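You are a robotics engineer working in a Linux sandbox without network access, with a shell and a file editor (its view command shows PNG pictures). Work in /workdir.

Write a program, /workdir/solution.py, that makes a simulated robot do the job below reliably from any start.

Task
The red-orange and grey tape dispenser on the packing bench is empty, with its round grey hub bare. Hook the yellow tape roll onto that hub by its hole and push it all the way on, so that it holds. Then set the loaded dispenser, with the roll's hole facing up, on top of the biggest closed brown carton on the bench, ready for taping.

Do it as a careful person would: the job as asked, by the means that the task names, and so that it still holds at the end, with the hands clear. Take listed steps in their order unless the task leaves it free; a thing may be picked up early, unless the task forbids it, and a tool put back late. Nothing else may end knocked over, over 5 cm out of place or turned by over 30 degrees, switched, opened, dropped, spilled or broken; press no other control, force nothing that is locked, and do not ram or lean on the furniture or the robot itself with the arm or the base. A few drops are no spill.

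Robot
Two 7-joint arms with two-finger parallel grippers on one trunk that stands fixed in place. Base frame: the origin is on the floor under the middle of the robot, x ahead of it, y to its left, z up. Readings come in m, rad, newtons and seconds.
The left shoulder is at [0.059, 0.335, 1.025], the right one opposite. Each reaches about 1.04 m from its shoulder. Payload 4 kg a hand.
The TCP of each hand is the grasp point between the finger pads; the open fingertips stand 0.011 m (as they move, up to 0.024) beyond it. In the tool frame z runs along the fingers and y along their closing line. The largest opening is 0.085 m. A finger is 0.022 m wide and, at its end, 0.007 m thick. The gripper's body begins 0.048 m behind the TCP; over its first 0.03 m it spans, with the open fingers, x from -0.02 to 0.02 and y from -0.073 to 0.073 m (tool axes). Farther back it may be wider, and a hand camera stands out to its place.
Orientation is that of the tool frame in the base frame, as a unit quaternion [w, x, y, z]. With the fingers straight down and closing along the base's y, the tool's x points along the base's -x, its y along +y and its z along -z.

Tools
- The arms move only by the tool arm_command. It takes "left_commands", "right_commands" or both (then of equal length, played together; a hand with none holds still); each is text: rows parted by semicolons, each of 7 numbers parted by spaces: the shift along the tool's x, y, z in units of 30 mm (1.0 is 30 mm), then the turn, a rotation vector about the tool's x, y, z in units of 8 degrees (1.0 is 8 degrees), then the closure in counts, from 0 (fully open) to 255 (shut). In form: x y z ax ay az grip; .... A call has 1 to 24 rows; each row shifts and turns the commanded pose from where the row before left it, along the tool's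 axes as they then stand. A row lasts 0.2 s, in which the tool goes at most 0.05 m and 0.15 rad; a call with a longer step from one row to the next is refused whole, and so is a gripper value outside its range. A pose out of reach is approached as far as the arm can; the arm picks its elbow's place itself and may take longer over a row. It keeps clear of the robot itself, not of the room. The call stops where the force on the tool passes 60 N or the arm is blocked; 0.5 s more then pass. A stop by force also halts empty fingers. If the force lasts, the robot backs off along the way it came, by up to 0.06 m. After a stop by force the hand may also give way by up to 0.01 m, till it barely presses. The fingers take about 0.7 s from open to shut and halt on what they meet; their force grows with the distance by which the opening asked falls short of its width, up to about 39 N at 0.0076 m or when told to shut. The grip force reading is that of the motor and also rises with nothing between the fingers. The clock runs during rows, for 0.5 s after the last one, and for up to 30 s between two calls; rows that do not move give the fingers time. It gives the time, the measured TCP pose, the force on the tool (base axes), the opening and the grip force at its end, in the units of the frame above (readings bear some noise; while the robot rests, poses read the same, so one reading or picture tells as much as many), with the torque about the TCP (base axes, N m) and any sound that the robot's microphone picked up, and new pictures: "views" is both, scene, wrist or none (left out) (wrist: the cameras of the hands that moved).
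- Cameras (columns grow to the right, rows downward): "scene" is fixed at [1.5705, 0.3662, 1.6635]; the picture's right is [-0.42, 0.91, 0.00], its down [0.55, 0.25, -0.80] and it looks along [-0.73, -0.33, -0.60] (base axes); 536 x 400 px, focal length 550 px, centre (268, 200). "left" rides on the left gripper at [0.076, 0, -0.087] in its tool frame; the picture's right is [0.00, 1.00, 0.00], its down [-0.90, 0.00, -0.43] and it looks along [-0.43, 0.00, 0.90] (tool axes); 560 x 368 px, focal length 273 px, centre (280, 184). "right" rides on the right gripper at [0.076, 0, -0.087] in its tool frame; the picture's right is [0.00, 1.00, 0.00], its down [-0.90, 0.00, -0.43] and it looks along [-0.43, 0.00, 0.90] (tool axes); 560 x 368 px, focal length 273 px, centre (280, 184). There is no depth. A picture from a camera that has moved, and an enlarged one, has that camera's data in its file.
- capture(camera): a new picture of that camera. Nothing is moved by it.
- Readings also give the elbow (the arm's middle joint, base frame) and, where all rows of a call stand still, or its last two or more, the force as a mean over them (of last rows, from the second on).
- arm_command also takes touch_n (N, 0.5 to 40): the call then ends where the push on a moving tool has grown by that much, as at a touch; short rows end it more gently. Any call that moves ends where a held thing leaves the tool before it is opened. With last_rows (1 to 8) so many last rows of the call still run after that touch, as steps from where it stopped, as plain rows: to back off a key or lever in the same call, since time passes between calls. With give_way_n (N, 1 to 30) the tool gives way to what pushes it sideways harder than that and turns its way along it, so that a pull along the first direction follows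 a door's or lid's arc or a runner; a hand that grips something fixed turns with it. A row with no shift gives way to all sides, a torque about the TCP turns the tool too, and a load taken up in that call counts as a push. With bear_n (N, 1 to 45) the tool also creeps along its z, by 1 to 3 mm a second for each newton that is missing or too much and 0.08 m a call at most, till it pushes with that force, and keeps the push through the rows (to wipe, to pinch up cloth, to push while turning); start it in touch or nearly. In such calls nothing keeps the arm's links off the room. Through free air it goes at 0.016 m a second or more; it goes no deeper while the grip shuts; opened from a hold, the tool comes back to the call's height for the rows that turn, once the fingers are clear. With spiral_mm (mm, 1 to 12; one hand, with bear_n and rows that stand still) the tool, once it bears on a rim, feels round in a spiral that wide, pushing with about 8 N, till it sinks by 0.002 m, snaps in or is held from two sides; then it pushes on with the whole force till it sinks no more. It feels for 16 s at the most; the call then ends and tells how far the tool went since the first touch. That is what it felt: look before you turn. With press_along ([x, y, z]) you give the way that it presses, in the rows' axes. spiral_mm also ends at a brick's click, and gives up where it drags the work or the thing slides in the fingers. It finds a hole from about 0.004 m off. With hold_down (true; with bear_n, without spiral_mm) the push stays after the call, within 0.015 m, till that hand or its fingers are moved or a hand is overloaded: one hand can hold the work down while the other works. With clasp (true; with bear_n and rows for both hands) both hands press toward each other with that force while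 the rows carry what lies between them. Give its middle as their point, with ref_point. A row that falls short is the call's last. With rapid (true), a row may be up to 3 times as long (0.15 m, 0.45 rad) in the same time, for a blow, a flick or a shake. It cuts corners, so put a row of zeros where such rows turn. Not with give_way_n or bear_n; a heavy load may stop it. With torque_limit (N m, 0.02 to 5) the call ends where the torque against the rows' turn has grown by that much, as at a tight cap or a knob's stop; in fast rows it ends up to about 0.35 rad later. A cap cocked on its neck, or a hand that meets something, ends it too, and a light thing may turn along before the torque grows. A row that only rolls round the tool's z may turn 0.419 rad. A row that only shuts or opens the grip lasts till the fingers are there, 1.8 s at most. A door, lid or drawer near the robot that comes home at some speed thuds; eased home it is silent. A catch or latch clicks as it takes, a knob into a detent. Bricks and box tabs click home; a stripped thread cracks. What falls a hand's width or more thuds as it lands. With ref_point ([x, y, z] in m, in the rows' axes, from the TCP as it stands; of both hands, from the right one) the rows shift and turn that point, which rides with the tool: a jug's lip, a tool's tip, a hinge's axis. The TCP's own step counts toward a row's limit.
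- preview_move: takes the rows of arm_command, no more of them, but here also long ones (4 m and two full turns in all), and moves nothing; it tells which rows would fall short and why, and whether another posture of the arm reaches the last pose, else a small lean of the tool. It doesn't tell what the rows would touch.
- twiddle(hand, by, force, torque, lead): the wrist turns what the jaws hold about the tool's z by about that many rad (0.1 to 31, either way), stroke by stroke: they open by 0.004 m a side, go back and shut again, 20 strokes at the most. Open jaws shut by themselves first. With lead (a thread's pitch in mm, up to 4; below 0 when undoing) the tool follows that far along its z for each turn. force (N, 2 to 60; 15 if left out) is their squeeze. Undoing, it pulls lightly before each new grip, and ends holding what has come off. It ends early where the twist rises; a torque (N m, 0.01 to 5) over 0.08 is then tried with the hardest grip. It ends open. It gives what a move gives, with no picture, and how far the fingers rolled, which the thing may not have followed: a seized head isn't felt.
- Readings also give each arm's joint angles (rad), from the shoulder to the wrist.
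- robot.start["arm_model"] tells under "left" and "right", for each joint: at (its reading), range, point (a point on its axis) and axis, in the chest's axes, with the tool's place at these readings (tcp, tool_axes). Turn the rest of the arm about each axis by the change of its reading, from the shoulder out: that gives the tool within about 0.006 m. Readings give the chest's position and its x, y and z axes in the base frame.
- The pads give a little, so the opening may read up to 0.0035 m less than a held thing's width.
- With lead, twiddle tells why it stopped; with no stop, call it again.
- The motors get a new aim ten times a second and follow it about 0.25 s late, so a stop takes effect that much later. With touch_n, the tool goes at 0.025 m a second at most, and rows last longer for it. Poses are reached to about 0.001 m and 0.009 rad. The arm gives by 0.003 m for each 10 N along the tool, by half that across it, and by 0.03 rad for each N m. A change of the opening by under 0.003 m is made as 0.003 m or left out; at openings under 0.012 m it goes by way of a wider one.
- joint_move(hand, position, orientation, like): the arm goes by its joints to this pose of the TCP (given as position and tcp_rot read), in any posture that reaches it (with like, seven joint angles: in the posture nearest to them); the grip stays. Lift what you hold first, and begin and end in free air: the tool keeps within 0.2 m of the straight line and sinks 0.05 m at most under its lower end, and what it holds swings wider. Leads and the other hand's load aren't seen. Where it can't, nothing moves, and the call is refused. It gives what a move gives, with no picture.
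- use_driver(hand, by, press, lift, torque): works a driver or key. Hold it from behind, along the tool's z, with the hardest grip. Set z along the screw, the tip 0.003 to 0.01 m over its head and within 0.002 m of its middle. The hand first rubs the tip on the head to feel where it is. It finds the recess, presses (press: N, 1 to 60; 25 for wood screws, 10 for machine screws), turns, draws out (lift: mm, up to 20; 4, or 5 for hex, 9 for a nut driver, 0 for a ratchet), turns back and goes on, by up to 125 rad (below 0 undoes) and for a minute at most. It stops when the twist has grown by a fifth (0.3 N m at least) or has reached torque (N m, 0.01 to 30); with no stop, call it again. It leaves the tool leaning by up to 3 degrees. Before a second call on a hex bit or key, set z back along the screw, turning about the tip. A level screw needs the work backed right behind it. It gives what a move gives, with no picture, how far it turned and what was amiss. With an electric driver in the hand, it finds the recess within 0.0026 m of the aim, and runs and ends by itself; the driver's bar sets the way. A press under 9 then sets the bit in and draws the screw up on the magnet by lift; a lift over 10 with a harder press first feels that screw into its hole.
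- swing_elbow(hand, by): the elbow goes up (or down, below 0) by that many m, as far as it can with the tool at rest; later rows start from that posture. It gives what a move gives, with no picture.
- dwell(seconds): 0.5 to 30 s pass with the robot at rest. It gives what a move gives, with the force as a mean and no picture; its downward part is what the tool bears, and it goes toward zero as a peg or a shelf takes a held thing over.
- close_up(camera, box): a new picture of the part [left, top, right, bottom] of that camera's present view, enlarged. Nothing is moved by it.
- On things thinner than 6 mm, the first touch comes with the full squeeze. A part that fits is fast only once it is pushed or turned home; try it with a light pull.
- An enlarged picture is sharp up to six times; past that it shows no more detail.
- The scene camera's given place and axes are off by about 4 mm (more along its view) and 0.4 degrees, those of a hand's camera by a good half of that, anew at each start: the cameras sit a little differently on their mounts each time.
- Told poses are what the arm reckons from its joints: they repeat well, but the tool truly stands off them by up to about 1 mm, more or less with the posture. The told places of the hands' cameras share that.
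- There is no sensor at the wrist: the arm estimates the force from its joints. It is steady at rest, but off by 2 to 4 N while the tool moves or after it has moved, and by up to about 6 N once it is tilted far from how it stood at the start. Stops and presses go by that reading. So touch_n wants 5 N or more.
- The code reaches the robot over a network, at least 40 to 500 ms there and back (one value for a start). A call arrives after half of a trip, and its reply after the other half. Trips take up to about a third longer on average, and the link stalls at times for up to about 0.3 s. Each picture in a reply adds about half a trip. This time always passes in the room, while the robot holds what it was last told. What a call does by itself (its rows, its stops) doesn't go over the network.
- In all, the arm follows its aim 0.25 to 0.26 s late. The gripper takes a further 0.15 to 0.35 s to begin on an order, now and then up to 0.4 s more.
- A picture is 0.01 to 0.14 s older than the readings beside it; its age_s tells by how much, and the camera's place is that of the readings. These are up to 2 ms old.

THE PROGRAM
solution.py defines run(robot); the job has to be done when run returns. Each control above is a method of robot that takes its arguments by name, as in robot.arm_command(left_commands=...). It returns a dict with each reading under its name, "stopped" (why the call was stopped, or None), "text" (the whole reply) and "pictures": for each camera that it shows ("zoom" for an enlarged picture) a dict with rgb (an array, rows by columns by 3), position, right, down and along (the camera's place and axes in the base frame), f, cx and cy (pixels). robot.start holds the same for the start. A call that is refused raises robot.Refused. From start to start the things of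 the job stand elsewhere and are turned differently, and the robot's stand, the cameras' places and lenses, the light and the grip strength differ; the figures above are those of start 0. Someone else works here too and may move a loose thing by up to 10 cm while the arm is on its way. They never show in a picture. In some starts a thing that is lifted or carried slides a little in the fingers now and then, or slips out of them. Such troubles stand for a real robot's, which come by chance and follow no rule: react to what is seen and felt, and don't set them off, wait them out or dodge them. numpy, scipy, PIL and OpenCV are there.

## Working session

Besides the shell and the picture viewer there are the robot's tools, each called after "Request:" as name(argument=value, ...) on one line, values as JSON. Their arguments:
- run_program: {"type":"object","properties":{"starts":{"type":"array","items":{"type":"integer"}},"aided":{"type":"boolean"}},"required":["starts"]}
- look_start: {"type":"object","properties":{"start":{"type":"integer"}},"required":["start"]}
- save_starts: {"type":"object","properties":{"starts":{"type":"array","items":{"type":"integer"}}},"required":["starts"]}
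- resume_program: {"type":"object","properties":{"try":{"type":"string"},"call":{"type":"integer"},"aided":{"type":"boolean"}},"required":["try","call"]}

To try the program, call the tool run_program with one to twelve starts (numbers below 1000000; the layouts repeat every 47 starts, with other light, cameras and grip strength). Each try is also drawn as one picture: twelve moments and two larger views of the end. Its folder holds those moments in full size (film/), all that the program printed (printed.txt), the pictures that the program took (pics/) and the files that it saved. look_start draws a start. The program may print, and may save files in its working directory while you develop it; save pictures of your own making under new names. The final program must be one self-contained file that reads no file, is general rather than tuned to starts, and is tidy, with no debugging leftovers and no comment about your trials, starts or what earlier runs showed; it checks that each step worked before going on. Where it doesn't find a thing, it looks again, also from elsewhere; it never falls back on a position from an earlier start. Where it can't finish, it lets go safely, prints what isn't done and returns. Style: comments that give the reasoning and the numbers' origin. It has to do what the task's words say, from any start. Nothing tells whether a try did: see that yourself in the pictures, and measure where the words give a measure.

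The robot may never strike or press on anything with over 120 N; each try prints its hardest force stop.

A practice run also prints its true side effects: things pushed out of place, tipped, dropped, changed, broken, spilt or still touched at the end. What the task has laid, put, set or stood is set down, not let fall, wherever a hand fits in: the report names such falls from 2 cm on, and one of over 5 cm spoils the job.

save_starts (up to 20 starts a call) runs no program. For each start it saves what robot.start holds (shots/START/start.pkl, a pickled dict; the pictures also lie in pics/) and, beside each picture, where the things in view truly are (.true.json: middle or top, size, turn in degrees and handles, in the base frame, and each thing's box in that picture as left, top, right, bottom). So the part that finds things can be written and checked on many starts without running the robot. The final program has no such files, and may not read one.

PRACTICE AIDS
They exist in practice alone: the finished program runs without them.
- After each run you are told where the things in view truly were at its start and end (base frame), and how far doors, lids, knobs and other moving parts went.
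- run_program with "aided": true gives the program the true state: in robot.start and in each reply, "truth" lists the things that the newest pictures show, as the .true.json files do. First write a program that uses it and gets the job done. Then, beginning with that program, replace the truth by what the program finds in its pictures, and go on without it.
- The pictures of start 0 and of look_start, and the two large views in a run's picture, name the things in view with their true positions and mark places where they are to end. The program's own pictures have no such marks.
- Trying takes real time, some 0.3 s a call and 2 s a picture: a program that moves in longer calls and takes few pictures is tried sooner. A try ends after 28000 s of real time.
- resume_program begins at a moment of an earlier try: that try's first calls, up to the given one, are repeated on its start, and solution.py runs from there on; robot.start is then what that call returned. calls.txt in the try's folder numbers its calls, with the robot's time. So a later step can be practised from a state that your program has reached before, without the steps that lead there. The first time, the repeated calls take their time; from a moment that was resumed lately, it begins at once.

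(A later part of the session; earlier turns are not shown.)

View /workdir/v/ends.png

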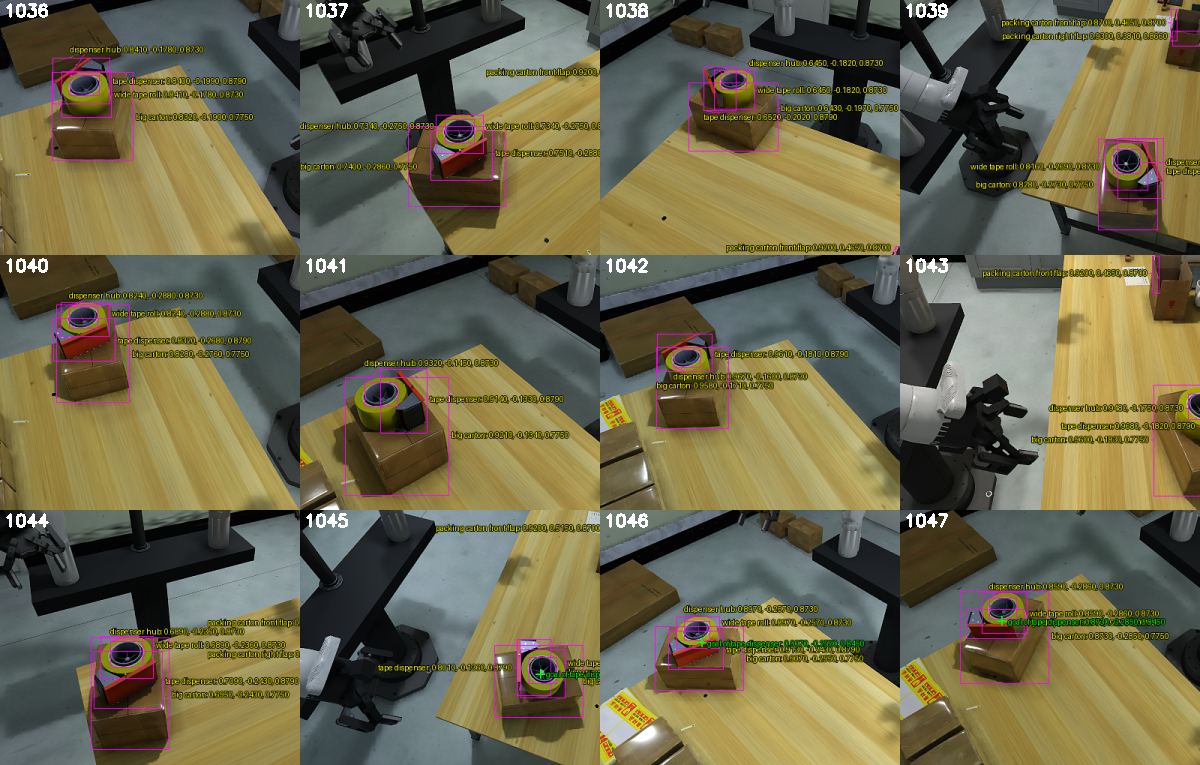

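View /workdir/runs/040_start1027/film.png

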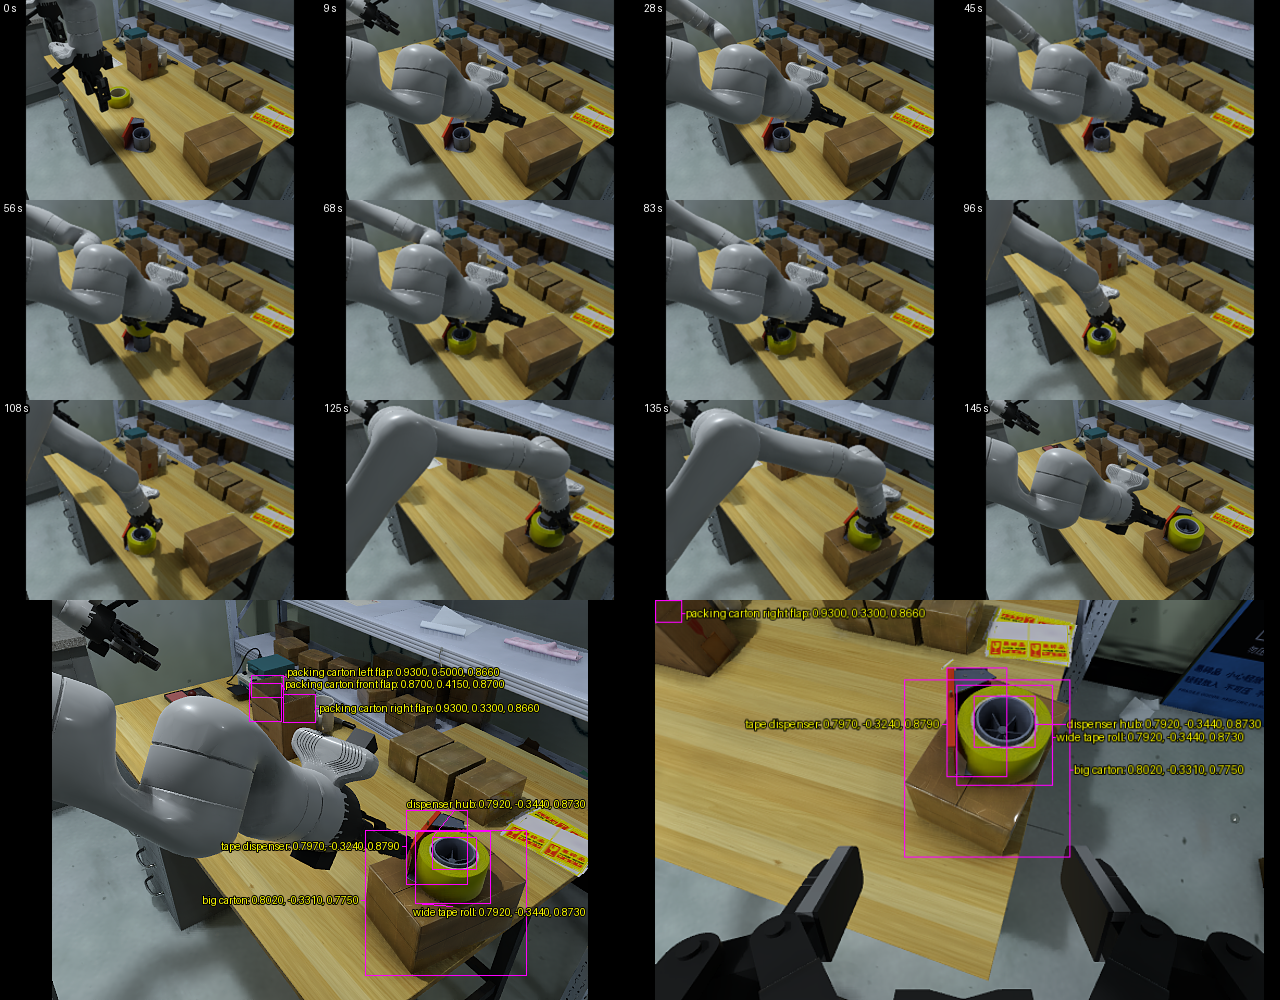

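Request:
run_program(starts=[1048,1049,1050,1051,1052,1053,1054,1055,1056,1057,1058,1059], aided=false)

```text
start 1048: the program ran to its end; ended at 145 s after 68 calls; force stops 0; side effects: none; picture: runs/042_start1048/film.png
truly, at the start (base frame, m): dispenser hub middle [0.795, -0.032, 0.743], turned to -0.0 degrees (shut 0.0, open 360.0); tape dispenser middle [0.785, -0.051, 0.749], turned -176.0 degrees; big carton middle [0.884, -0.262, 0.775], turned 111.0 degrees
truly, at the end (base frame, m): dispenser hub middle [0.898, -0.254, 0.873], turned to 6.1 degrees (shut 0.0, open 360.0); tape dispenser middle [0.885, -0.271, 0.879], turned 176.0 degrees; big carton middle [0.884, -0.262, 0.775], turned 111.0 degrees; wide tape roll middle [0.898, -0.254, 0.873], turned -112.0 degrees
truly, parts that move: dispenser hub turns from 0 (shut) to 360 (open) degrees: -0 at the start, -0 to 10.1 on the way, 6.1 at the end; packing carton front flap turns from -90 (shut) to 60 (open) degrees: 6 at the start, 6 to 6 on the way, 6 at the end; packing carton right flap turns from -90 (shut) to 60 (open) degrees: 5 at the start, 5 to 5 on the way, 5 at the end; packing carton left flap turns from -90 (shut) to 60 (open) degrees: 7 at the start, 7 to 7 on the way, 7 at the end; packing carton back flap turns from -90 (shut) to 60 (open) degrees: 4 at the start, 4 to 4 on the way, 4 at the end; parcel scale tare button slides from 0 (shut) to 2 (open) mm: -0 at the start, -0 to -0 on the way, -0 at the end; sheet end turns from -120 (shut) to 120 (open) degrees: 0 at the start, 0 to 0 on the way, 0 at the end
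Done: the loaded dispenser stands on the big carton.

start 1049: the program ran to its end; ended at 149 s after 66 calls; force stops 0; side effects: none; picture: runs/042_start1049/film.png
truly, at the start (base frame, m): dispenser hub middle [0.642, 0.152, 0.743], turned to -0.0 degrees (shut 0.0, open 360.0); tape dispenser middle [0.632, 0.133, 0.749], turned -175.0 degrees; big carton middle [0.955, -0.096, 0.775], turned -27.0 degrees; wide tape roll middle [0.72, 0.33, 0.74], turned -90.0 degrees
truly, at the end (base frame, m): dispenser hub middle [0.969, -0.09, 0.873], turned to 1.7 degrees (shut 0.0, open 360.0); tape dispenser middle [0.951, -0.102, 0.879], turned 155.0 degrees; big carton middle [0.955, -0.096, 0.775], turned -27.0 degrees; packing carton front flap middle [0.92, 0.515, 0.87], turned to 6.0 degrees (shut -90.0, open 60.0)
truly, parts that move: dispenser hub turns from 0 (shut) to 360 (open) degrees: -0 at the start, -4.3 to 2.2 on the way, 1.7 at the end; packing carton front flap turns from -90 (shut) to 60 (open) degrees: 6 at the start, 6 to 6 on the way, 6 at the end; packing carton right flap turns from -90 (shut) to 60 (open) degrees: 5 at the start, 5 to 5 on the way, 5 at the end; packing carton left flap turns from -90 (shut) to 60 (open) degrees: 7 at the start, 7 to 7 on the way, 7 at the end; packing carton back flap turns from -90 (shut) to 60 (open) degrees: 4 at the start, 4 to 4 on the way, 4 at the end; sheet end turns from -120 (shut) to 120 (open) degrees: 0 at the start, 0 to 0 on the way, 0 at the end; sheet end turns from -120 (shut) to 120 (open) degrees: 0 at the start, 0 to 0 on the way, 0 at the end; sheet end turns from -120 (shut) to 120 (open) degrees: 0 at the start, 0 to 0 on the way, 0 at the end
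Done: the loaded dispenser stands on the big carton.

start 1050: the program ran to its end; ended at 149 s after 65 calls; force stops 0; side effects: none; picture: runs/042_start1050/film.png
truly, at the start (base frame, m): dispenser hub middle [0.758, 0.047, 0.743], turned to -0.0 degrees (shut 0.0, open 360.0); tape dispenser middle [0.74, 0.058, 0.749], turned 91.0 degrees; big carton middle [0.673, -0.248, 0.775], turned -112.0 degrees
truly, at the end (base frame, m): dispenser hub middle [0.681, -0.261, 0.873], turned to -4.0 degrees (shut 0.0, open 360.0); tape dispenser middle [0.667, -0.245, 0.879], turned 75.0 degrees; big carton middle [0.673, -0.248, 0.775], turned -112.0 degrees; wide tape roll middle [0.681, -0.261, 0.873], turned -131.0 degrees; packing carton front flap middle [0.92, 0.465, 0.87], turned to 6.0 degrees (shut -90.0, open 60.0)
truly, parts that move: dispenser hub turns from 0 (shut) to 360 (open) degrees: -0 at the start, -4 to 1 on the way, -4 at the end; packing carton front flap turns from -90 (shut) to 60 (open) degrees: 6 at the start, 6 to 6 on the way, 6 at the end; packing carton right flap turns from -90 (shut) to 60 (open) degrees: 5 at the start, 5 to 5 on the way, 5 at the end; packing carton left flap turns from -90 (shut) to 60 (open) degrees: 7 at the start, 7 to 7 on the way, 7 at the end; packing carton back flap turns from -90 (shut) to 60 (open) degrees: 4 at the start, 4 to 4 on the way, 4 at the end; parcel scale tare button slides from 0 (shut) to 2 (open) mm: -0 at the start, -0 to -0 on the way, -0 at the end
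Done: the loaded dispenser stands on the big carton.

start 1051: the program ran to its end; ended at 143 s after 64 calls; force stops 0; side effects: none; picture: runs/042_start1051/film.png
truly, at the start (base frame, m): dispenser hub middle [0.662, 0.12, 0.743], turned to -0.0 degrees (shut 0.0, open 360.0); tape dispenser middle [0.67, 0.1, 0.749], turned -125.0 degrees; big carton middle [0.914, -0.241, 0.775], turned 164.0 degrees; wide tape roll middle [0.72, 0.28, 0.74], turned -90.0 degrees
truly, at the end (base frame, m): dispenser hub middle [0.923, -0.229, 0.873], turned to -10.1 degrees (shut 0.0, open 360.0); tape dispenser middle [0.924, -0.25, 0.879], turned -144.0 degrees; big carton middle [0.914, -0.241, 0.775], turned 164.0 degrees; packing carton front flap middle [0.92, 0.465, 0.87], turned to 6.0 degrees (shut -90.0, open 60.0); wide tape roll middle [0.923, -0.229, 0.873], turned -134.0 degrees
truly, parts that move: dispenser hub turns from 0 (shut) to 360 (open) degrees: -0 at the start, -10.1 to 0.7 on the way, -10.1 at the end; packing carton front flap turns from -90 (shut) to 60 (open) degrees: 6 at the start, 6 to 6 on the way, 6 at the end; packing carton right flap turns from -90 (shut) to 60 (open) degrees: 5 at the start, 5 to 5 on the way, 5 at the end; packing carton left flap turns from -90 (shut) to 60 (open) degrees: 7 at the start, 7 to 7 on the way, 7 at the end; packing carton back flap turns from -90 (shut) to 60 (open) degrees: 4 at the start, 4 to 4 on the way, 4 at the end; parcel scale tare button slides from 0 (shut) to 2 (open) mm: -0 at the start, -0 to -0 on the way, -0 at the end; sheet end turns from -120 (shut) to 120 (open) degrees: 0 at the start, 0 to 0 on the way, 0 at the end; sheet end turns from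 -120 (shut) to 120 (open) degrees: -0 at the start, -0 to -0 on the way, -0 at the end
Done: the loaded dispenser stands on the big carton.

start 1052: the program ran to its end; ended at 148 s after 64 calls; force stops 0; side effects: none; picture: runs/042_start1052/film.png
truly, at the start (base frame, m): dispenser hub middle [0.819, 0.027, 0.743], turned to -0.0 degrees (shut 0.0, open 360.0); tape dispenser middle [0.798, 0.031, 0.749], turned 112.0 degrees; big carton middle [0.891, -0.289, 0.775], turned 136.0 degrees
truly, at the end (base frame, m): dispenser hub middle [0.901, -0.301, 0.873], turned to -2.2 degrees (shut 0.0, open 360.0); tape dispenser middle [0.883, -0.289, 0.879], turned 88.0 degrees; big carton middle [0.891, -0.289, 0.775], turned 136.0 degrees; wide tape roll middle [0.901, -0.301, 0.873], turned -123.0 degrees
truly, parts that move: dispenser hub turns from 0 (shut) to 360 (open) degrees: -0 at the start, -4 to -0 on the way, -2.2 at the end; packing carton front flap turns from -90 (shut) to 60 (open) degrees: 6 at the start, 6 to 6 on the way, 6 at the end; packing carton right flap turns from -90 (shut) to 60 (open) degrees: 5 at the start, 5 to 5 on the way, 5 at the end; packing carton left flap turns from -90 (shut) to 60 (open) degrees: 7 at the start, 7 to 7 on the way, 7 at the end; packing carton back flap turns from -90 (shut) to 60 (open) degrees: 4 at the start, 4 to 4 on the way, 4 at the end; parcel scale tare button slides from 0 (shut) to 2 (open) mm: -0 at the start, -0 to -0 on the way, -0 at the end; sheet end turns from -120 (shut) to 120 (open) degrees: 0 at the start, 0 to 0 on the way, 0 at the end
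Done: the loaded dispenser stands on the big carton.

start 1053: the program ran to its end; ended at 145 s after 64 calls; force stops 0; side effects: none; picture: runs/042_start1053/film.png
truly, at the start (base frame, m): dispenser hub middle [0.909, 0.011, 0.743], turned to -0.0 degrees (shut 0.0, open 360.0); tape dispenser middle [0.912, 0.032, 0.749], turned 24.0 degrees; big carton middle [0.601, -0.045, 0.775], turned 177.0 degrees; wide tape roll middle [0.67, 0.28, 0.74], turned -90.0 degrees
truly, at the end (base frame, m): dispenser hub middle [0.594, -0.058, 0.873], turned to 11.0 degrees (shut 0.0, open 360.0); tape dispenser middle [0.602, -0.039, 0.879], turned 10.0 degrees; big carton middle [0.601, -0.045, 0.775], turned 177.0 degrees; wide tape roll middle [0.594, -0.058, 0.873], turned -122.0 degrees; packing carton front flap middle [0.87, 0.465, 0.87], turned to 6.0 degrees (shut -90.0, open 60.0); packing carton right flap middle [0.93, 0.38, 0.866], turned to 5.0 degrees (shut -90.0, open 60.0)
truly, parts that move: dispenser hub turns from 0 (shut) to 360 (open) degrees: -0 at the start, -1.2 to 11.1 on the way, 11 at the end; packing carton front flap turns from -90 (shut) to 60 (open) degrees: 6 at the start, 6 to 6 on the way, 6 at the end; packing carton right flap turns from -90 (shut) to 60 (open) degrees: 5 at the start, 5 to 5 on the way, 5 at the end; packing carton back flap turns from -90 (shut) to 60 (open) degrees: 4 at the start, 4 to 4 on the way, 4 at the end; packing carton left flap turns from -90 (shut) to 60 (open) degrees: 7 at the start, 7 to 7 on the way, 7 at the end; sheet end turns from -120 (shut) to 120 (open) degrees: 0 at the start, 0 to 0 on the way, 0 at the end; sheet end turns from -120 (shut) to 120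 (open) degrees: -0 at the start, -0 to -0 on the way, -0 at the end; sheet end turns from -120 (shut) to 120 (open) degrees: 0 at the start, 0 to 0 on the way, 0 at the end
Done: the loaded dispenser stands on the big carton.

start 1054: the program ran to its end; ended at 144 s after 65 calls; force stops 0; side effects: none; picture: runs/042_start1054/film.png
truly, at the start (base frame, m): dispenser hub middle [0.595, 0.119, 0.743], turned to -0.0 degrees (shut 0.0, open 360.0); tape dispenser middle [0.592, 0.098, 0.749], turned -156.0 degrees; big carton middle [0.759, -0.231, 0.775], turned 20.0 degrees; wide tape roll middle [0.67, 0.33, 0.74], turned -90.0 degrees
truly, at the end (base frame, m): dispenser hub middle [0.771, -0.223, 0.873], turned to -0.2 degrees (shut 0.0, open 360.0); tape dispenser middle [0.76, -0.241, 0.879], turned -179.0 degrees; big carton middle [0.759, -0.231, 0.775], turned 20.0 degrees; wide tape roll middle [0.771, -0.223, 0.873], turned -130.0 degrees; packing carton front flap middle [0.87, 0.515, 0.87], turned to 6.0 degrees (shut -90.0, open 60.0); packing carton right flap middle [0.93, 0.43, 0.866], turned to 5.0 degrees (shut -90.0, open 60.0)
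truly, parts that move: dispenser hub turns from 0 (shut) to 360 (open) degrees: -0 at the start, -0.2 to 1.4 on the way, -0.2 at the end; packing carton front flap turns from -90 (shut) to 60 (open) degrees: 6 at the start, 6 to 6 on the way, 6 at the end; packing carton right flap turns from -90 (shut) to 60 (open) degrees: 5 at the start, 5 to 5 on the way, 5 at the end; packing carton left flap turns from -90 (shut) to 60 (open) degrees: 7 at the start, 7 to 7 on the way, 7 at the end; packing carton back flap turns from -90 (shut) to 60 (open) degrees: 4 at the start, 4 to 4 on the way, 4 at the end
Done: the loaded dispenser stands on the big carton.

start 1055: the program ran to its end; ended at 143 s after 67 calls; force stops 0; side effects: none; picture: runs/042_start1055/film.png
truly, at the start (base frame, m): dispenser hub middle [0.616, 0.083, 0.743], turned to -0.0 degrees (shut 0.0, open 360.0); tape dispenser middle [0.597, 0.073, 0.749], turned 149.0 degrees; big carton middle [0.895, -0.265, 0.775], turned 35.0 degrees
truly, at the end (base frame, m): dispenser hub middle [0.911, -0.267, 0.873], turned to -6.7 degrees (shut 0.0, open 360.0); tape dispenser middle [0.89, -0.27, 0.879], turned 132.0 degrees; big carton middle [0.895, -0.265, 0.775], turned 35.0 degrees; packing carton front flap middle [0.87, 0.465, 0.87], turned to 6.0 degrees (shut -90.0, open 60.0); wide tape roll middle [0.911, -0.267, 0.873], turned -134.0 degrees; packing carton right flap middle [0.93, 0.38, 0.866], turned to 5.0 degrees (shut -90.0, open 60.0)
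truly, parts that move: dispenser hub turns from 0 (shut) to 360 (open) degrees: -0 at the start, -7 to -0 on the way, -6.7 at the end; packing carton front flap turns from -90 (shut) to 60 (open) degrees: 6 at the start, 6 to 6 on the way, 6 at the end; packing carton right flap turns from -90 (shut) to 60 (open) degrees: 5 at the start, 5 to 5 on the way, 5 at the end; packing carton left flap turns from -90 (shut) to 60 (open) degrees: 7 at the start, 7 to 7 on the way, 7 at the end; packing carton back flap turns from -90 (shut) to 60 (open) degrees: 4 at the start, 4 to 4 on the way, 4 at the end; parcel scale tare button slides from 0 (shut) to 2 (open) mm: -0 at the start, -0 to -0 on the way, -0 at the end; sheet end turns from -120 (shut) to 120 (open) degrees: 0 at the start, 0 to 0 on the way, 0 at the end; sheet end turns from -120 (shut) to 120 (open) degrees: 0 at the start, 0 to 0 on the way, 0 at the end
Done: the loaded dispenser stands on the big carton.

start 1056: the program ran to its end; ended at 129 s after 62 calls; force stops 0; side effects: none; picture: runs/042_start1056/film.png
truly, at the start (base frame, m): dispenser hub middle [0.881, 0.103, 0.743], turned to -0.0 degrees (shut 0.0, open 360.0); tape dispenser middle [0.877, 0.124, 0.749], turned 43.0 degrees; big carton middle [0.782, -0.156, 0.775], turned 174.0 degrees; wide tape roll middle [0.72, 0.33, 0.74], turned -90.0 degrees
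truly, at the end (base frame, m): dispenser hub middle [0.775, -0.163, 0.873], turned to 4.5 degrees (shut 0.0, open 360.0); tape dispenser middle [0.784, -0.144, 0.879], turned 8.0 degrees; big carton middle [0.782, -0.156, 0.775], turned 174.0 degrees; wide tape roll middle [0.775, -0.163, 0.873], turned -139.0 degrees; packing carton front flap middle [0.92, 0.515, 0.87], turned to 6.0 degrees (shut -90.0, open 60.0)
truly, parts that move: dispenser hub turns from 0 (shut) to 360 (open) degrees: -0 at the start, -3.7 to 4.5 on the way, 4.5 at the end; packing carton front flap turns from -90 (shut) to 60 (open) degrees: 6 at the start, 6 to 6 on the way, 6 at the end; packing carton right flap turns from -90 (shut) to 60 (open) degrees: 5 at the start, 5 to 5 on the way, 5 at the end; packing carton back flap turns from -90 (shut) to 60 (open) degrees: 4 at the start, 4 to 4 on the way, 4 at the end; packing carton left flap turns from -90 (shut) to 60 (open) degrees: 7 at the start, 7 to 7 on the way, 7 at the end; sheet end turns from -120 (shut) to 120 (open) degrees: 0 at the start, 0 to 0 on the way, 0 at the end
Done: the loaded dispenser stands on the big carton.

start 1057: the program ran to its end; ended at 137 s after 64 calls; force stops 0; side effects: none; picture: runs/042_start1057/film.png
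truly, at the start (base frame, m): dispenser hub middle [0.697, 0.097, 0.743], turned to -0.0 degrees (shut 0.0, open 360.0); tape dispenser middle [0.713, 0.111, 0.749], turned -14.0 degrees; big carton middle [0.836, -0.26, 0.775], turned -29.0 degrees; wide tape roll middle [0.67, 0.28, 0.74], turned -90.0 degrees
truly, at the end (base frame, m): dispenser hub middle [0.823, -0.258, 0.873], turned to -4.8 degrees (shut 0.0, open 360.0); tape dispenser middle [0.843, -0.251, 0.879], turned -38.0 degrees; big carton middle [0.836, -0.26, 0.775], turned -29.0 degrees; wide tape roll middle [0.823, -0.258, 0.873], turned -129.0 degrees; packing carton front flap middle [0.87, 0.465, 0.87], turned to 6.0 degrees (shut -90.0, open 60.0); packing carton right flap middle [0.93, 0.38, 0.866], turned to 5.0 degrees (shut -90.0, open 60.0)
truly, parts that move: dispenser hub turns from 0 (shut) to 360 (open) degrees: -0 at the start, -5.9 to -0 on the way, -4.8 at the end; packing carton front flap turns from -90 (shut) to 60 (open) degrees: 6 at the start, 6 to 6 on the way, 6 at the end; packing carton right flap turns from -90 (shut) to 60 (open) degrees: 5 at the start, 5 to 5 on the way, 5 at the end; packing carton back flap turns from -90 (shut) to 60 (open) degrees: 4 at the start, 4 to 4 on the way, 4 at the end; packing carton left flap turns from -90 (shut) to 60 (open) degrees: 7 at the start, 7 to 7 on the way, 7 at the end; sheet end turns from -120 (shut) to 120 (open) degrees: 0 at the start, 0 to 0 on the way, 0 at the end
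Done: the loaded dispenser stands on the big carton.

start 1058: the program ran to its end; ended at 134 s after 64 calls; force stops 0; side effects: none; picture: runs/042_start1058/film.png
truly, at the start (base frame, m): dispenser hub middle [0.597, -0.064, 0.743], turned to -0.0 degrees (shut 0.0, open 360.0); tape dispenser middle [0.611, -0.08, 0.749], turned -105.0 degrees; big carton middle [0.701, -0.301, 0.775], turned 177.0 degrees
truly, at the end (base frame, m): dispenser hub middle [0.7, -0.286, 0.873], turned to -4.8 degrees (shut 0.0, open 360.0); tape dispenser middle [0.708, -0.305, 0.879], turned -125.0 degrees; big carton middle [0.701, -0.301, 0.775], turned 177.0 degrees; wide tape roll middle [0.7, -0.286, 0.873], turned -144.0 degrees; packing carton front flap middle [0.87, 0.465, 0.87], turned to 6.0 degrees (shut -90.0, open 60.0); packing carton right flap middle [0.93, 0.38, 0.866], turned to 5.0 degrees (shut -90.0, open 60.0)
truly, parts that move: dispenser hub turns from 0 (shut) to 360 (open) degrees: -0 at the start, -4.8 to 0.5 on the way, -4.8 at the end; packing carton front flap turns from -90 (shut) to 60 (open) degrees: 6 at the start, 6 to 6 on the way, 6 at the end; packing carton right flap turns from -90 (shut) to 60 (open) degrees: 5 at the start, 5 to 5 on the way, 5 at the end; packing carton back flap turns from -90 (shut) to 60 (open) degrees: 4 at the start, 4 to 4 on the way, 4 at the end; packing carton left flap turns from -90 (shut) to 60 (open) degrees: 7 at the start, 7 to 7 on the way, 7 at the end
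Done: the loaded dispenser stands on the big carton.

start 1059: the program ran to its end; ended at 156 s after 71 calls; force stops 0; side effects: none; picture: runs/042_start1059/film.png
truly, at the start (base frame, m): dispenser hub middle [0.694, 0.11, 0.743], turned to -0.0 degrees (shut 0.0, open 360.0); tape dispenser middle [0.713, 0.1, 0.749], turned -87.0 degrees; big carton middle [0.69, -0.186, 0.775], turned -27.0 degrees; wide tape roll middle [0.72, 0.33, 0.74], turned -90.0 degrees
truly, at the end (base frame, m): dispenser hub middle [0.686, -0.172, 0.873], turned to -9.5 degrees (shut 0.0, open 360.0); tape dispenser middle [0.701, -0.187, 0.879], turned -101.0 degrees; big carton middle [0.69, -0.186, 0.775], turned -27.0 degrees; wide tape roll middle [0.686, -0.172, 0.873], turned -124.0 degrees; packing carton front flap middle [0.92, 0.515, 0.87], turned to 6.0 degrees (shut -90.0, open 60.0)
truly, parts that move: dispenser hub turns from 0 (shut) to 360 (open) degrees: -0 at the start, -9.5 to -0 on the way, -9.5 at the end; packing carton front flap turns from -90 (shut) to 60 (open) degrees: 6 at the start, 6 to 6 on the way, 6 at the end; packing carton right flap turns from -90 (shut) to 60 (open) degrees: 5 at the start, 5 to 5 on the way, 5 at the end; packing carton left flap turns from -90 (shut) to 60 (open) degrees: 7 at the start, 7 to 7 on the way, 7 at the end; packing carton back flap turns from -90 (shut) to 60 (open) degrees: 4 at the start, 4 to 4 on the way, 4 at the end
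Done: the loaded dispenser stands on the big carton.
```

Request:
run_program(starts=[1060,1061,1062,1063,1064,1065,1066,1067,1068,1069,1070,1071], aided=false)

```text
start 1060: the program ran to its end; ended at 147 s after 69 calls; force stops 0; side effects: none; picture: runs/043_start1060/film.png
truly, at the start (base frame, m): dispenser hub middle [0.76, 0.112, 0.743], turned to -0.0 degrees (shut 0.0, open 360.0); tape dispenser middle [0.78, 0.118, 0.749], turned -40.0 degrees; big carton middle [0.997, -0.128, 0.775], turned -145.0 degrees; wide tape roll middle [0.77, 0.28, 0.74], turned -90.0 degrees
truly, at the end (base frame, m): dispenser hub middle [0.985, -0.121, 0.873], turned to 4.8 degrees (shut 0.0, open 360.0); tape dispenser middle [1.006, -0.123, 0.879], turned -62.0 degrees; big carton middle [0.997, -0.128, 0.775], turned -145.0 degrees
truly, parts that move: dispenser hub turns from 0 (shut) to 360 (open) degrees: -0 at the start, -0 to 4.8 on the way, 4.8 at the end; packing carton front flap turns from -90 (shut) to 60 (open) degrees: 6 at the start, 6 to 6 on the way, 6 at the end; packing carton right flap turns from -90 (shut) to 60 (open) degrees: 5 at the start, 5 to 5 on the way, 5 at the end; packing carton back flap turns from -90 (shut) to 60 (open) degrees: 4 at the start, 4 to 4 on the way, 4 at the end; packing carton left flap turns from -90 (shut) to 60 (open) degrees: 7 at the start, 7 to 7 on the way, 7 at the end; sheet end turns from -120 (shut) to 120 (open) degrees: 0 at the start, 0 to 0 on the way, 0 at the end; sheet end turns from -120 (shut) to 120 (open) degrees: 0 at the start, 0 to 0 on the way, 0 at the end; sheet end turns from -120 (shut) to 120 (open) degrees: 0 at the start, 0 to 0 on the way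, 0 at the end
Done: the loaded dispenser stands on the big carton.

start 1061: the program ran to its end; ended at 135 s after 66 calls; force stops 0; side effects: none; picture: runs/043_start1061/film.png
truly, at the start (base frame, m): dispenser hub middle [0.639, -0.137, 0.743], turned to -0.0 degrees (shut 0.0, open 360.0); tape dispenser middle [0.619, -0.13, 0.749], turned 103.0 degrees; big carton middle [0.942, -0.173, 0.775], turned 150.0 degrees
truly, at the end (base frame, m): dispenser hub middle [0.954, -0.187, 0.873], turned to -6.7 degrees (shut 0.0, open 360.0); tape dispenser middle [0.935, -0.178, 0.879], turned 96.0 degrees; big carton middle [0.942, -0.173, 0.775], turned 150.0 degrees; packing carton front flap middle [0.92, 0.465, 0.87], turned to 6.0 degrees (shut -90.0, open 60.0)
truly, parts that move: dispenser hub turns from 0 (shut) to 360 (open) degrees: -0 at the start, -6.7 to 0.6 on the way, -6.7 at the end; packing carton front flap turns from -90 (shut) to 60 (open) degrees: 6 at the start, 6 to 6 on the way, 6 at the end; packing carton right flap turns from -90 (shut) to 60 (open) degrees: 5 at the start, 5 to 5 on the way, 5 at the end; packing carton left flap turns from -90 (shut) to 60 (open) degrees: 7 at the start, 7 to 7 on the way, 7 at the end; packing carton back flap turns from -90 (shut) to 60 (open) degrees: 4 at the start, 4 to 4 on the way, 4 at the end; parcel scale tare button slides from 0 (shut) to 2 (open) mm: -0 at the start, -0 to -0 on the way, -0 at the end; sheet end turns from -120 (shut) to 120 (open) degrees: 0 at the start, 0 to 0 on the way, 0 at the end; sheet end turns from -120 (shut) to 120 (open) degrees: 0 at the start, 0 to 0 on the way, 0 at the end
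Done: the loaded dispenser stands on the big carton.

start 1062: the program ran to its end; ended at 210 s after 87 calls; force stops 0; side effects: none; picture: runs/043_start1062/film.png
truly, at the start (base frame, m): dispenser hub middle [0.889, 0.18, 0.743], turned to -0.0 degrees (shut 0.0, open 360.0); tape dispenser middle [0.909, 0.172, 0.749], turned -78.0 degrees; big carton middle [0.943, -0.153, 0.775], turned -10.0 degrees; wide tape roll middle [0.72, 0.28, 0.74], turned -90.0 degrees; packing carton front flap middle [0.92, 0.465, 0.87], turned to 6.0 degrees (shut -90.0, open 60.0)
truly, at the end (base frame, m): dispenser hub middle [0.937, -0.139, 0.873], turned to -3.5 degrees (shut 0.0, open 360.0); tape dispenser middle [0.954, -0.152, 0.879], turned -95.0 degrees; big carton middle [0.943, -0.153, 0.775], turned -10.0 degrees; packing carton front flap middle [0.92, 0.465, 0.87], turned to 6.0 degrees (shut -90.0, open 60.0)
truly, parts that move: dispenser hub turns from 0 (shut) to 360 (open) degrees: -0 at the start, -5 to 2.7 on the way, -3.5 at the end; packing carton front flap turns from -90 (shut) to 60 (open) degrees: 6 at the start, 6 to 6 on the way, 6 at the end; packing carton right flap turns from -90 (shut) to 60 (open) degrees: 5 at the start, 5 to 5 on the way, 5 at the end; packing carton back flap turns from -90 (shut) to 60 (open) degrees: 4 at the start, 4 to 4 on the way, 4 at the end; packing carton left flap turns from -90 (shut) to 60 (open) degrees: 7 at the start, 7 to 7 on the way, 7 at the end; sheet end turns from -120 (shut) to 120 (open) degrees: 0 at the start, 0 to 0 on the way, 0 at the end; sheet end turns from -120 (shut) to 120 (open) degrees: 0 at the start, 0 to 0 on the way, 0 at the end; sheet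 end turns from -120 (shut) to 120 (open) degrees: 0 at the start, 0 to 0 on the way, 0 at the end
Done: the loaded dispenser stands on the big carton.

start 1063: the program ran to its end; ended at 155 s after 68 calls; force stops 0; side effects: none; picture: runs/043_start1063/film.png
truly, at the start (base frame, m): dispenser hub middle [0.892, 0.042, 0.743], turned to -0.0 degrees (shut 0.0, open 360.0); tape dispenser middle [0.894, 0.063, 0.749], turned 28.0 degrees; big carton middle [0.838, -0.274, 0.775], turned 118.0 degrees; wide tape roll middle [0.72, 0.23, 0.74], turned -90.0 degrees
truly, at the end (base frame, m): dispenser hub middle [0.83, -0.281, 0.873], turned to 4.5 degrees (shut 0.0, open 360.0); tape dispenser middle [0.839, -0.262, 0.879], turned 7.0 degrees; big carton middle [0.838, -0.274, 0.775], turned 118.0 degrees; wide tape roll middle [0.83, -0.281, 0.873], turned -126.0 degrees; packing carton front flap middle [0.92, 0.415, 0.87], turned to 6.0 degrees (shut -90.0, open 60.0)
truly, parts that move: dispenser hub turns from 0 (shut) to 360 (open) degrees: -0 at the start, -5.4 to 4.5 on the way, 4.5 at the end; packing carton front flap turns from -90 (shut) to 60 (open) degrees: 6 at the start, 6 to 6 on the way, 6 at the end; packing carton right flap turns from -90 (shut) to 60 (open) degrees: 5 at the start, 5 to 5 on the way, 5 at the end; packing carton back flap turns from -90 (shut) to 60 (open) degrees: 4 at the start, 4 to 4 on the way, 4 at the end; packing carton left flap turns from -90 (shut) to 60 (open) degrees: 7 at the start, 7 to 7 on the way, 7 at the end; sheet end turns from -120 (shut) to 120 (open) degrees: 0 at the start, 0 to 0 on the way, 0 at the end
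Done: the loaded dispenser stands on the big carton.

start 1064: the program ran to its end; ended at 139 s after 63 calls; force stops 0; side effects: none; picture: runs/043_start1064/film.png
truly, at the start (base frame, m): dispenser hub middle [0.83, -0.119, 0.743], turned to -0.0 degrees (shut 0.0, open 360.0); tape dispenser middle [0.845, -0.104, 0.749], turned -13.0 degrees; big carton middle [0.715, -0.32, 0.775], turned -35.0 degrees; wide tape roll middle [0.67, 0.23, 0.74], turned -90.0 degrees
truly, at the end (base frame, m): dispenser hub middle [0.702, -0.321, 0.873], turned to 0.8 degrees (shut 0.0, open 360.0); tape dispenser middle [0.72, -0.31, 0.879], turned -27.0 degrees; big carton middle [0.715, -0.32, 0.775], turned -35.0 degrees; wide tape roll middle [0.702, -0.321, 0.873], turned -127.0 degrees; packing carton front flap middle [0.87, 0.415, 0.87], turned to 6.0 degrees (shut -90.0, open 60.0); packing carton right flap middle [0.93, 0.33, 0.866], turned to 5.0 degrees (shut -90.0, open 60.0); packing carton left flap middle [0.93, 0.5, 0.866], turned to 7.0 degrees (shut -90.0, open 60.0)
truly, parts that move: dispenser hub turns from 0 (shut) to 360 (open) degrees: -0 at the start, -2.8 to 0.9 on the way, 0.8 at the end; packing carton front flap turns from -90 (shut) to 60 (open) degrees: 6 at the start, 6 to 6 on the way, 6 at the end; packing carton right flap turns from -90 (shut) to 60 (open) degrees: 5 at the start, 5 to 5 on the way, 5 at the end; packing carton left flap turns from -90 (shut) to 60 (open) degrees: 7 at the start, 7 to 7 on the way, 7 at the end; packing carton back flap turns from -90 (shut) to 60 (open) degrees: 4 at the start, 4 to 4 on the way, 4 at the end; sheet end turns from -120 (shut) to 120 (open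) degrees: 0 at the start, 0 to 0 on the way, 0 at the end; sheet end turns from -120 (shut) to 120 (open) degrees: 0 at the start, 0 to 0 on the way, 0 at the end; sheet end turns from -120 (shut) to 120 (open) degrees: 0 at the start, 0 to 0 on the way, 0 at the end
Done: the loaded dispenser stands on the big carton.

start 1065: the program ran to its end; ended at 127 s after 64 calls; force stops 0; side effects: none; picture: runs/043_start1065/film.png
truly, at the start (base frame, m): dispenser hub middle [0.64, -0.067, 0.743], turned to -0.0 degrees (shut 0.0, open 360.0); tape dispenser middle [0.658, -0.056, 0.749], turned -25.0 degrees; big carton middle [0.637, -0.311, 0.775], turned -1.0 degrees
truly, at the end (base frame, m): dispenser hub middle [0.626, -0.31, 0.873], turned to 0.9 degrees (shut 0.0, open 360.0); tape dispenser middle [0.647, -0.307, 0.879], turned -49.0 degrees; big carton middle [0.637, -0.311, 0.775], turned -1.0 degrees; wide tape roll middle [0.626, -0.31, 0.873], turned -139.0 degrees; packing carton front flap middle [0.87, 0.465, 0.87], turned to 6.0 degrees (shut -90.0, open 60.0); packing carton right flap middle [0.93, 0.38, 0.866], turned to 5.0 degrees (shut -90.0, open 60.0)
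truly, parts that move: dispenser hub turns from 0 (shut) to 360 (open) degrees: -0 at the start, -2.3 to 0.9 on the way, 0.9 at the end; packing carton front flap turns from -90 (shut) to 60 (open) degrees: 6 at the start, 6 to 6 on the way, 6 at the end; packing carton right flap turns from -90 (shut) to 60 (open) degrees: 5 at the start, 5 to 5 on the way, 5 at the end; packing carton back flap turns from -90 (shut) to 60 (open) degrees: 4 at the start, 4 to 4 on the way, 4 at the end; packing carton left flap turns from -90 (shut) to 60 (open) degrees: 7 at the start, 7 to 7 on the way, 7 at the end
Done: the loaded dispenser stands on the big carton.

start 1066: the program ran to its end; ended at 200 s after 85 calls; force stops 0; side effects: none; picture: runs/043_start1066/film.png
truly, at the start (base frame, m): dispenser hub middle [0.897, 0.052, 0.743], turned to -0.0 degrees (shut 0.0, open 360.0); tape dispenser middle [0.901, 0.031, 0.749], turned -137.0 degrees; big carton middle [0.818, -0.226, 0.775], turned -168.0 degrees
truly, at the end (base frame, m): dispenser hub middle [0.806, -0.233, 0.873], turned to -129.6 degrees (shut 0.0, open 360.0); tape dispenser middle [0.823, -0.219, 0.879], turned -17.0 degrees; big carton middle [0.818, -0.226, 0.775], turned -168.0 degrees; wide tape roll middle [0.806, -0.233, 0.873], turned -104.0 degrees; packing carton front flap middle [0.92, 0.515, 0.87], turned to 6.0 degrees (shut -90.0, open 60.0)
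truly, parts that move: dispenser hub turns from 0 (shut) to 360 (open) degrees: -0 at the start, -135.8 to 1.5 on the way, -129.6 at the end; packing carton front flap turns from -90 (shut) to 60 (open) degrees: 6 at the start, 6 to 6 on the way, 6 at the end; packing carton right flap turns from -90 (shut) to 60 (open) degrees: 5 at the start, 5 to 5 on the way, 5 at the end; packing carton left flap turns from -90 (shut) to 60 (open) degrees: 7 at the start, 7 to 7 on the way, 7 at the end; packing carton back flap turns from -90 (shut) to 60 (open) degrees: 4 at the start, 4 to 4 on the way, 4 at the end; sheet end turns from -120 (shut) to 120 (open) degrees: 0 at the start, 0 to 0 on the way, 0 at the end; sheet end turns from -120 (shut) to 120 (open) degrees: 0 at the start, 0 to 0 on the way, 0 at the end; sheet end turns from -120 (shut) to 120 (open) degrees: -0 at the start, -0 to -0 on the way, -0 at the end
Setback: the right arm stopped in row 6 (right hand): the arm was blocked (hand on something outside); the commanded pose is now the measured one
Done: the loaded dispenser stands on the big carton.

start 1067: the program ran to its end; ended at 129 s after 65 calls; force stops 0; side effects: none; picture: runs/043_start1067/film.png
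truly, at the start (base frame, m): dispenser hub middle [0.867, 0.13, 0.743], turned to -0.0 degrees (shut 0.0, open 360.0); tape dispenser middle [0.888, 0.126, 0.749], turned -68.0 degrees; big carton middle [0.755, -0.255, 0.775], turned -35.0 degrees
truly, at the end (base frame, m): dispenser hub middle [0.752, -0.24, 0.873], turned to 0.3 degrees (shut 0.0, open 360.0); tape dispenser middle [0.767, -0.256, 0.879], turned -104.0 degrees; big carton middle [0.755, -0.255, 0.775], turned -35.0 degrees; wide tape roll middle [0.752, -0.24, 0.873], turned -140.0 degrees; packing carton front flap middle [0.92, 0.465, 0.87], turned to 6.0 degrees (shut -90.0, open 60.0)
truly, parts that move: dispenser hub turns from 0 (shut) to 360 (open) degrees: -0 at the start, -2.7 to 0.5 on the way, 0.3 at the end; packing carton front flap turns from -90 (shut) to 60 (open) degrees: 6 at the start, 6 to 6 on the way, 6 at the end; packing carton right flap turns from -90 (shut) to 60 (open) degrees: 5 at the start, 5 to 5 on the way, 5 at the end; packing carton back flap turns from -90 (shut) to 60 (open) degrees: 4 at the start, 4 to 4 on the way, 4 at the end; packing carton left flap turns from -90 (shut) to 60 (open) degrees: 7 at the start, 7 to 7 on the way, 7 at the end
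Done: the loaded dispenser stands on the big carton.

start 1068: the program ran to its end; ended at 135 s after 64 calls; force stops 0; side effects: none; picture: runs/043_start1068/film.png
truly, at the start (base frame, m): dispenser hub middle [0.913, 0.035, 0.743], turned to -0.0 degrees (shut 0.0, open 360.0); tape dispenser middle [0.921, 0.055, 0.749], turned 10.0 degrees; big carton middle [0.978, -0.242, 0.775], turned 97.0 degrees
truly, at the end (base frame, m): dispenser hub middle [0.969, -0.253, 0.873], turned to 0.6 degrees (shut 0.0, open 360.0); tape dispenser middle [0.978, -0.233, 0.879], turned 8.0 degrees; big carton middle [0.978, -0.242, 0.775], turned 97.0 degrees
truly, parts that move: dispenser hub turns from 0 (shut) to 360 (open) degrees: -0 at the start, -2.1 to 2 on the way, 0.6 at the end; packing carton right flap turns from -90 (shut) to 60 (open) degrees: 5 at the start, 5 to 5 on the way, 5 at the end; packing carton front flap turns from -90 (shut) to 60 (open) degrees: 6 at the start, 6 to 6 on the way, 6 at the end; packing carton back flap turns from -90 (shut) to 60 (open) degrees: 4 at the start, 4 to 4 on the way, 4 at the end; packing carton left flap turns from -90 (shut) to 60 (open) degrees: 7 at the start, 7 to 7 on the way, 7 at the end; sheet end turns from -120 (shut) to 120 (open) degrees: 0 at the start, 0 to 0 on the way, 0 at the end; sheet end turns from -120 (shut) to 120 (open) degrees: 0 at the start, 0 to 0 on the way, 0 at the end; sheet end turns from -120 (shut) to 120 (open) degrees: 0 at the start, 0 to 0 on the way, 0 at the end
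Done: the loaded dispenser stands on the big carton.

start 1069: the program ran to its end; ended at 136 s after 68 calls; force stops 0; side effects: none; picture: runs/043_start1069/film.png
truly, at the start (base frame, m): dispenser hub middle [0.592, 0.119, 0.743], turned to -0.0 degrees (shut 0.0, open 360.0); tape dispenser middle [0.613, 0.12, 0.749], turned -55.0 degrees; big carton middle [0.786, -0.153, 0.775], turned 5.0 degrees
truly, at the end (base frame, m): dispenser hub middle [0.778, -0.14, 0.873], turned to -8.2 degrees (shut 0.0, open 360.0); tape dispenser middle [0.797, -0.149, 0.879], turned -82.0 degrees; big carton middle [0.786, -0.153, 0.775], turned 5.0 degrees; wide tape roll middle [0.778, -0.14, 0.873], turned -148.0 degrees; packing carton front flap middle [0.92, 0.515, 0.87], turned to 6.0 degrees (shut -90.0, open 60.0)
truly, parts that move: dispenser hub turns from 0 (shut) to 360 (open) degrees: -0 at the start, -8.2 to -0 on the way, -8.2 at the end; packing carton front flap turns from -90 (shut) to 60 (open) degrees: 6 at the start, 6 to 6 on the way, 6 at the end; packing carton right flap turns from -90 (shut) to 60 (open) degrees: 5 at the start, 5 to 5 on the way, 5 at the end; packing carton back flap turns from -90 (shut) to 60 (open) degrees: 4 at the start, 4 to 4 on the way, 4 at the end; packing carton left flap turns from -90 (shut) to 60 (open) degrees: 7 at the start, 7 to 7 on the way, 7 at the end
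Done: the loaded dispenser stands on the big carton.

start 1070: the program ran to its end; ended at 136 s after 65 calls; force stops 0; side effects: none; picture: runs/043_start1070/film.png
truly, at the start (base frame, m): dispenser hub middle [0.673, 0.01, 0.743], turned to -0.0 degrees (shut 0.0, open 360.0); tape dispenser middle [0.674, -0.011, 0.749], turned -145.0 degrees; big carton middle [0.735, -0.268, 0.775], turned 45.0 degrees
truly, at the end (base frame, m): dispenser hub middle [0.744, -0.258, 0.873], turned to -10.1 degrees (shut 0.0, open 360.0); tape dispenser middle [0.737, -0.278, 0.879], turned -165.0 degrees; big carton middle [0.735, -0.268, 0.775], turned 45.0 degrees; wide tape roll middle [0.744, -0.258, 0.873], turned -139.0 degrees; packing carton front flap middle [0.92, 0.465, 0.87], turned to 6.0 degrees (shut -90.0, open 60.0)
truly, parts that move: dispenser hub turns from 0 (shut) to 360 (open) degrees: -0 at the start, -10.1 to -0 on the way, -10.1 at the end; packing carton front flap turns from -90 (shut) to 60 (open) degrees: 6 at the start, 6 to 6 on the way, 6 at the end; packing carton right flap turns from -90 (shut) to 60 (open) degrees: 5 at the start, 5 to 5 on the way, 5 at the end; packing carton left flap turns from -90 (shut) to 60 (open) degrees: 7 at the start, 7 to 7 on the way, 7 at the end; packing carton back flap turns from -90 (shut) to 60 (open) degrees: 4 at the start, 4 to 4 on the way, 4 at the end; parcel scale tare button slides from 0 (shut) to 2 (open) mm: -0 at the start, -0 to -0 on the way, -0 at the end
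Done: the loaded dispenser stands on the big carton.

start 1071: the program ran to its end; ended at 138 s after 67 calls; force stops 0; side effects: none; picture: runs/043_start1071/film.png
truly, at the start (base frame, m): dispenser hub middle [0.725, -0.001, 0.743], turned to -0.0 degrees (shut 0.0, open 360.0); tape dispenser middle [0.704, 0.002, 0.749], turned 113.0 degrees; big carton middle [0.968, -0.109, 0.775], turned -6.0 degrees
truly, at the end (base frame, m): dispenser hub middle [0.977, -0.122, 0.873], turned to -4.8 degrees (shut 0.0, open 360.0); tape dispenser middle [0.961, -0.108, 0.879], turned 82.0 degrees; big carton middle [0.968, -0.109, 0.775], turned -6.0 degrees; packing carton front flap middle [0.92, 0.515, 0.87], turned to 6.0 degrees (shut -90.0, open 60.0)
truly, parts that move: dispenser hub turns from 0 (shut) to 360 (open) degrees: -0 at the start, -5.6 to -0 on the way, -4.8 at the end; packing carton front flap turns from -90 (shut) to 60 (open) degrees: 6 at the start, 6 to 6 on the way, 6 at the end; packing carton right flap turns from -90 (shut) to 60 (open) degrees: 5 at the start, 5 to 5 on the way, 5 at the end; packing carton left flap turns from -90 (shut) to 60 (open) degrees: 7 at the start, 7 to 7 on the way, 7 at the end; packing carton back flap turns from -90 (shut) to 60 (open) degrees: 4 at the start, 4 to 4 on the way, 4 at the end; sheet end turns from -120 (shut) to 120 (open) degrees: 0 at the start, 0 to 0 on the way, 0 at the end; sheet end turns from -120 (shut) to 120 (open) degrees: -0 at the start, -0 to -0 on the way, -0 at the end; sheet end turns from -120 (shut) to 120 (open) degrees: 0 at the start, 0 to 0 on the way, 0 at the end
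Done: the loaded dispenser stands on the big carton.
```

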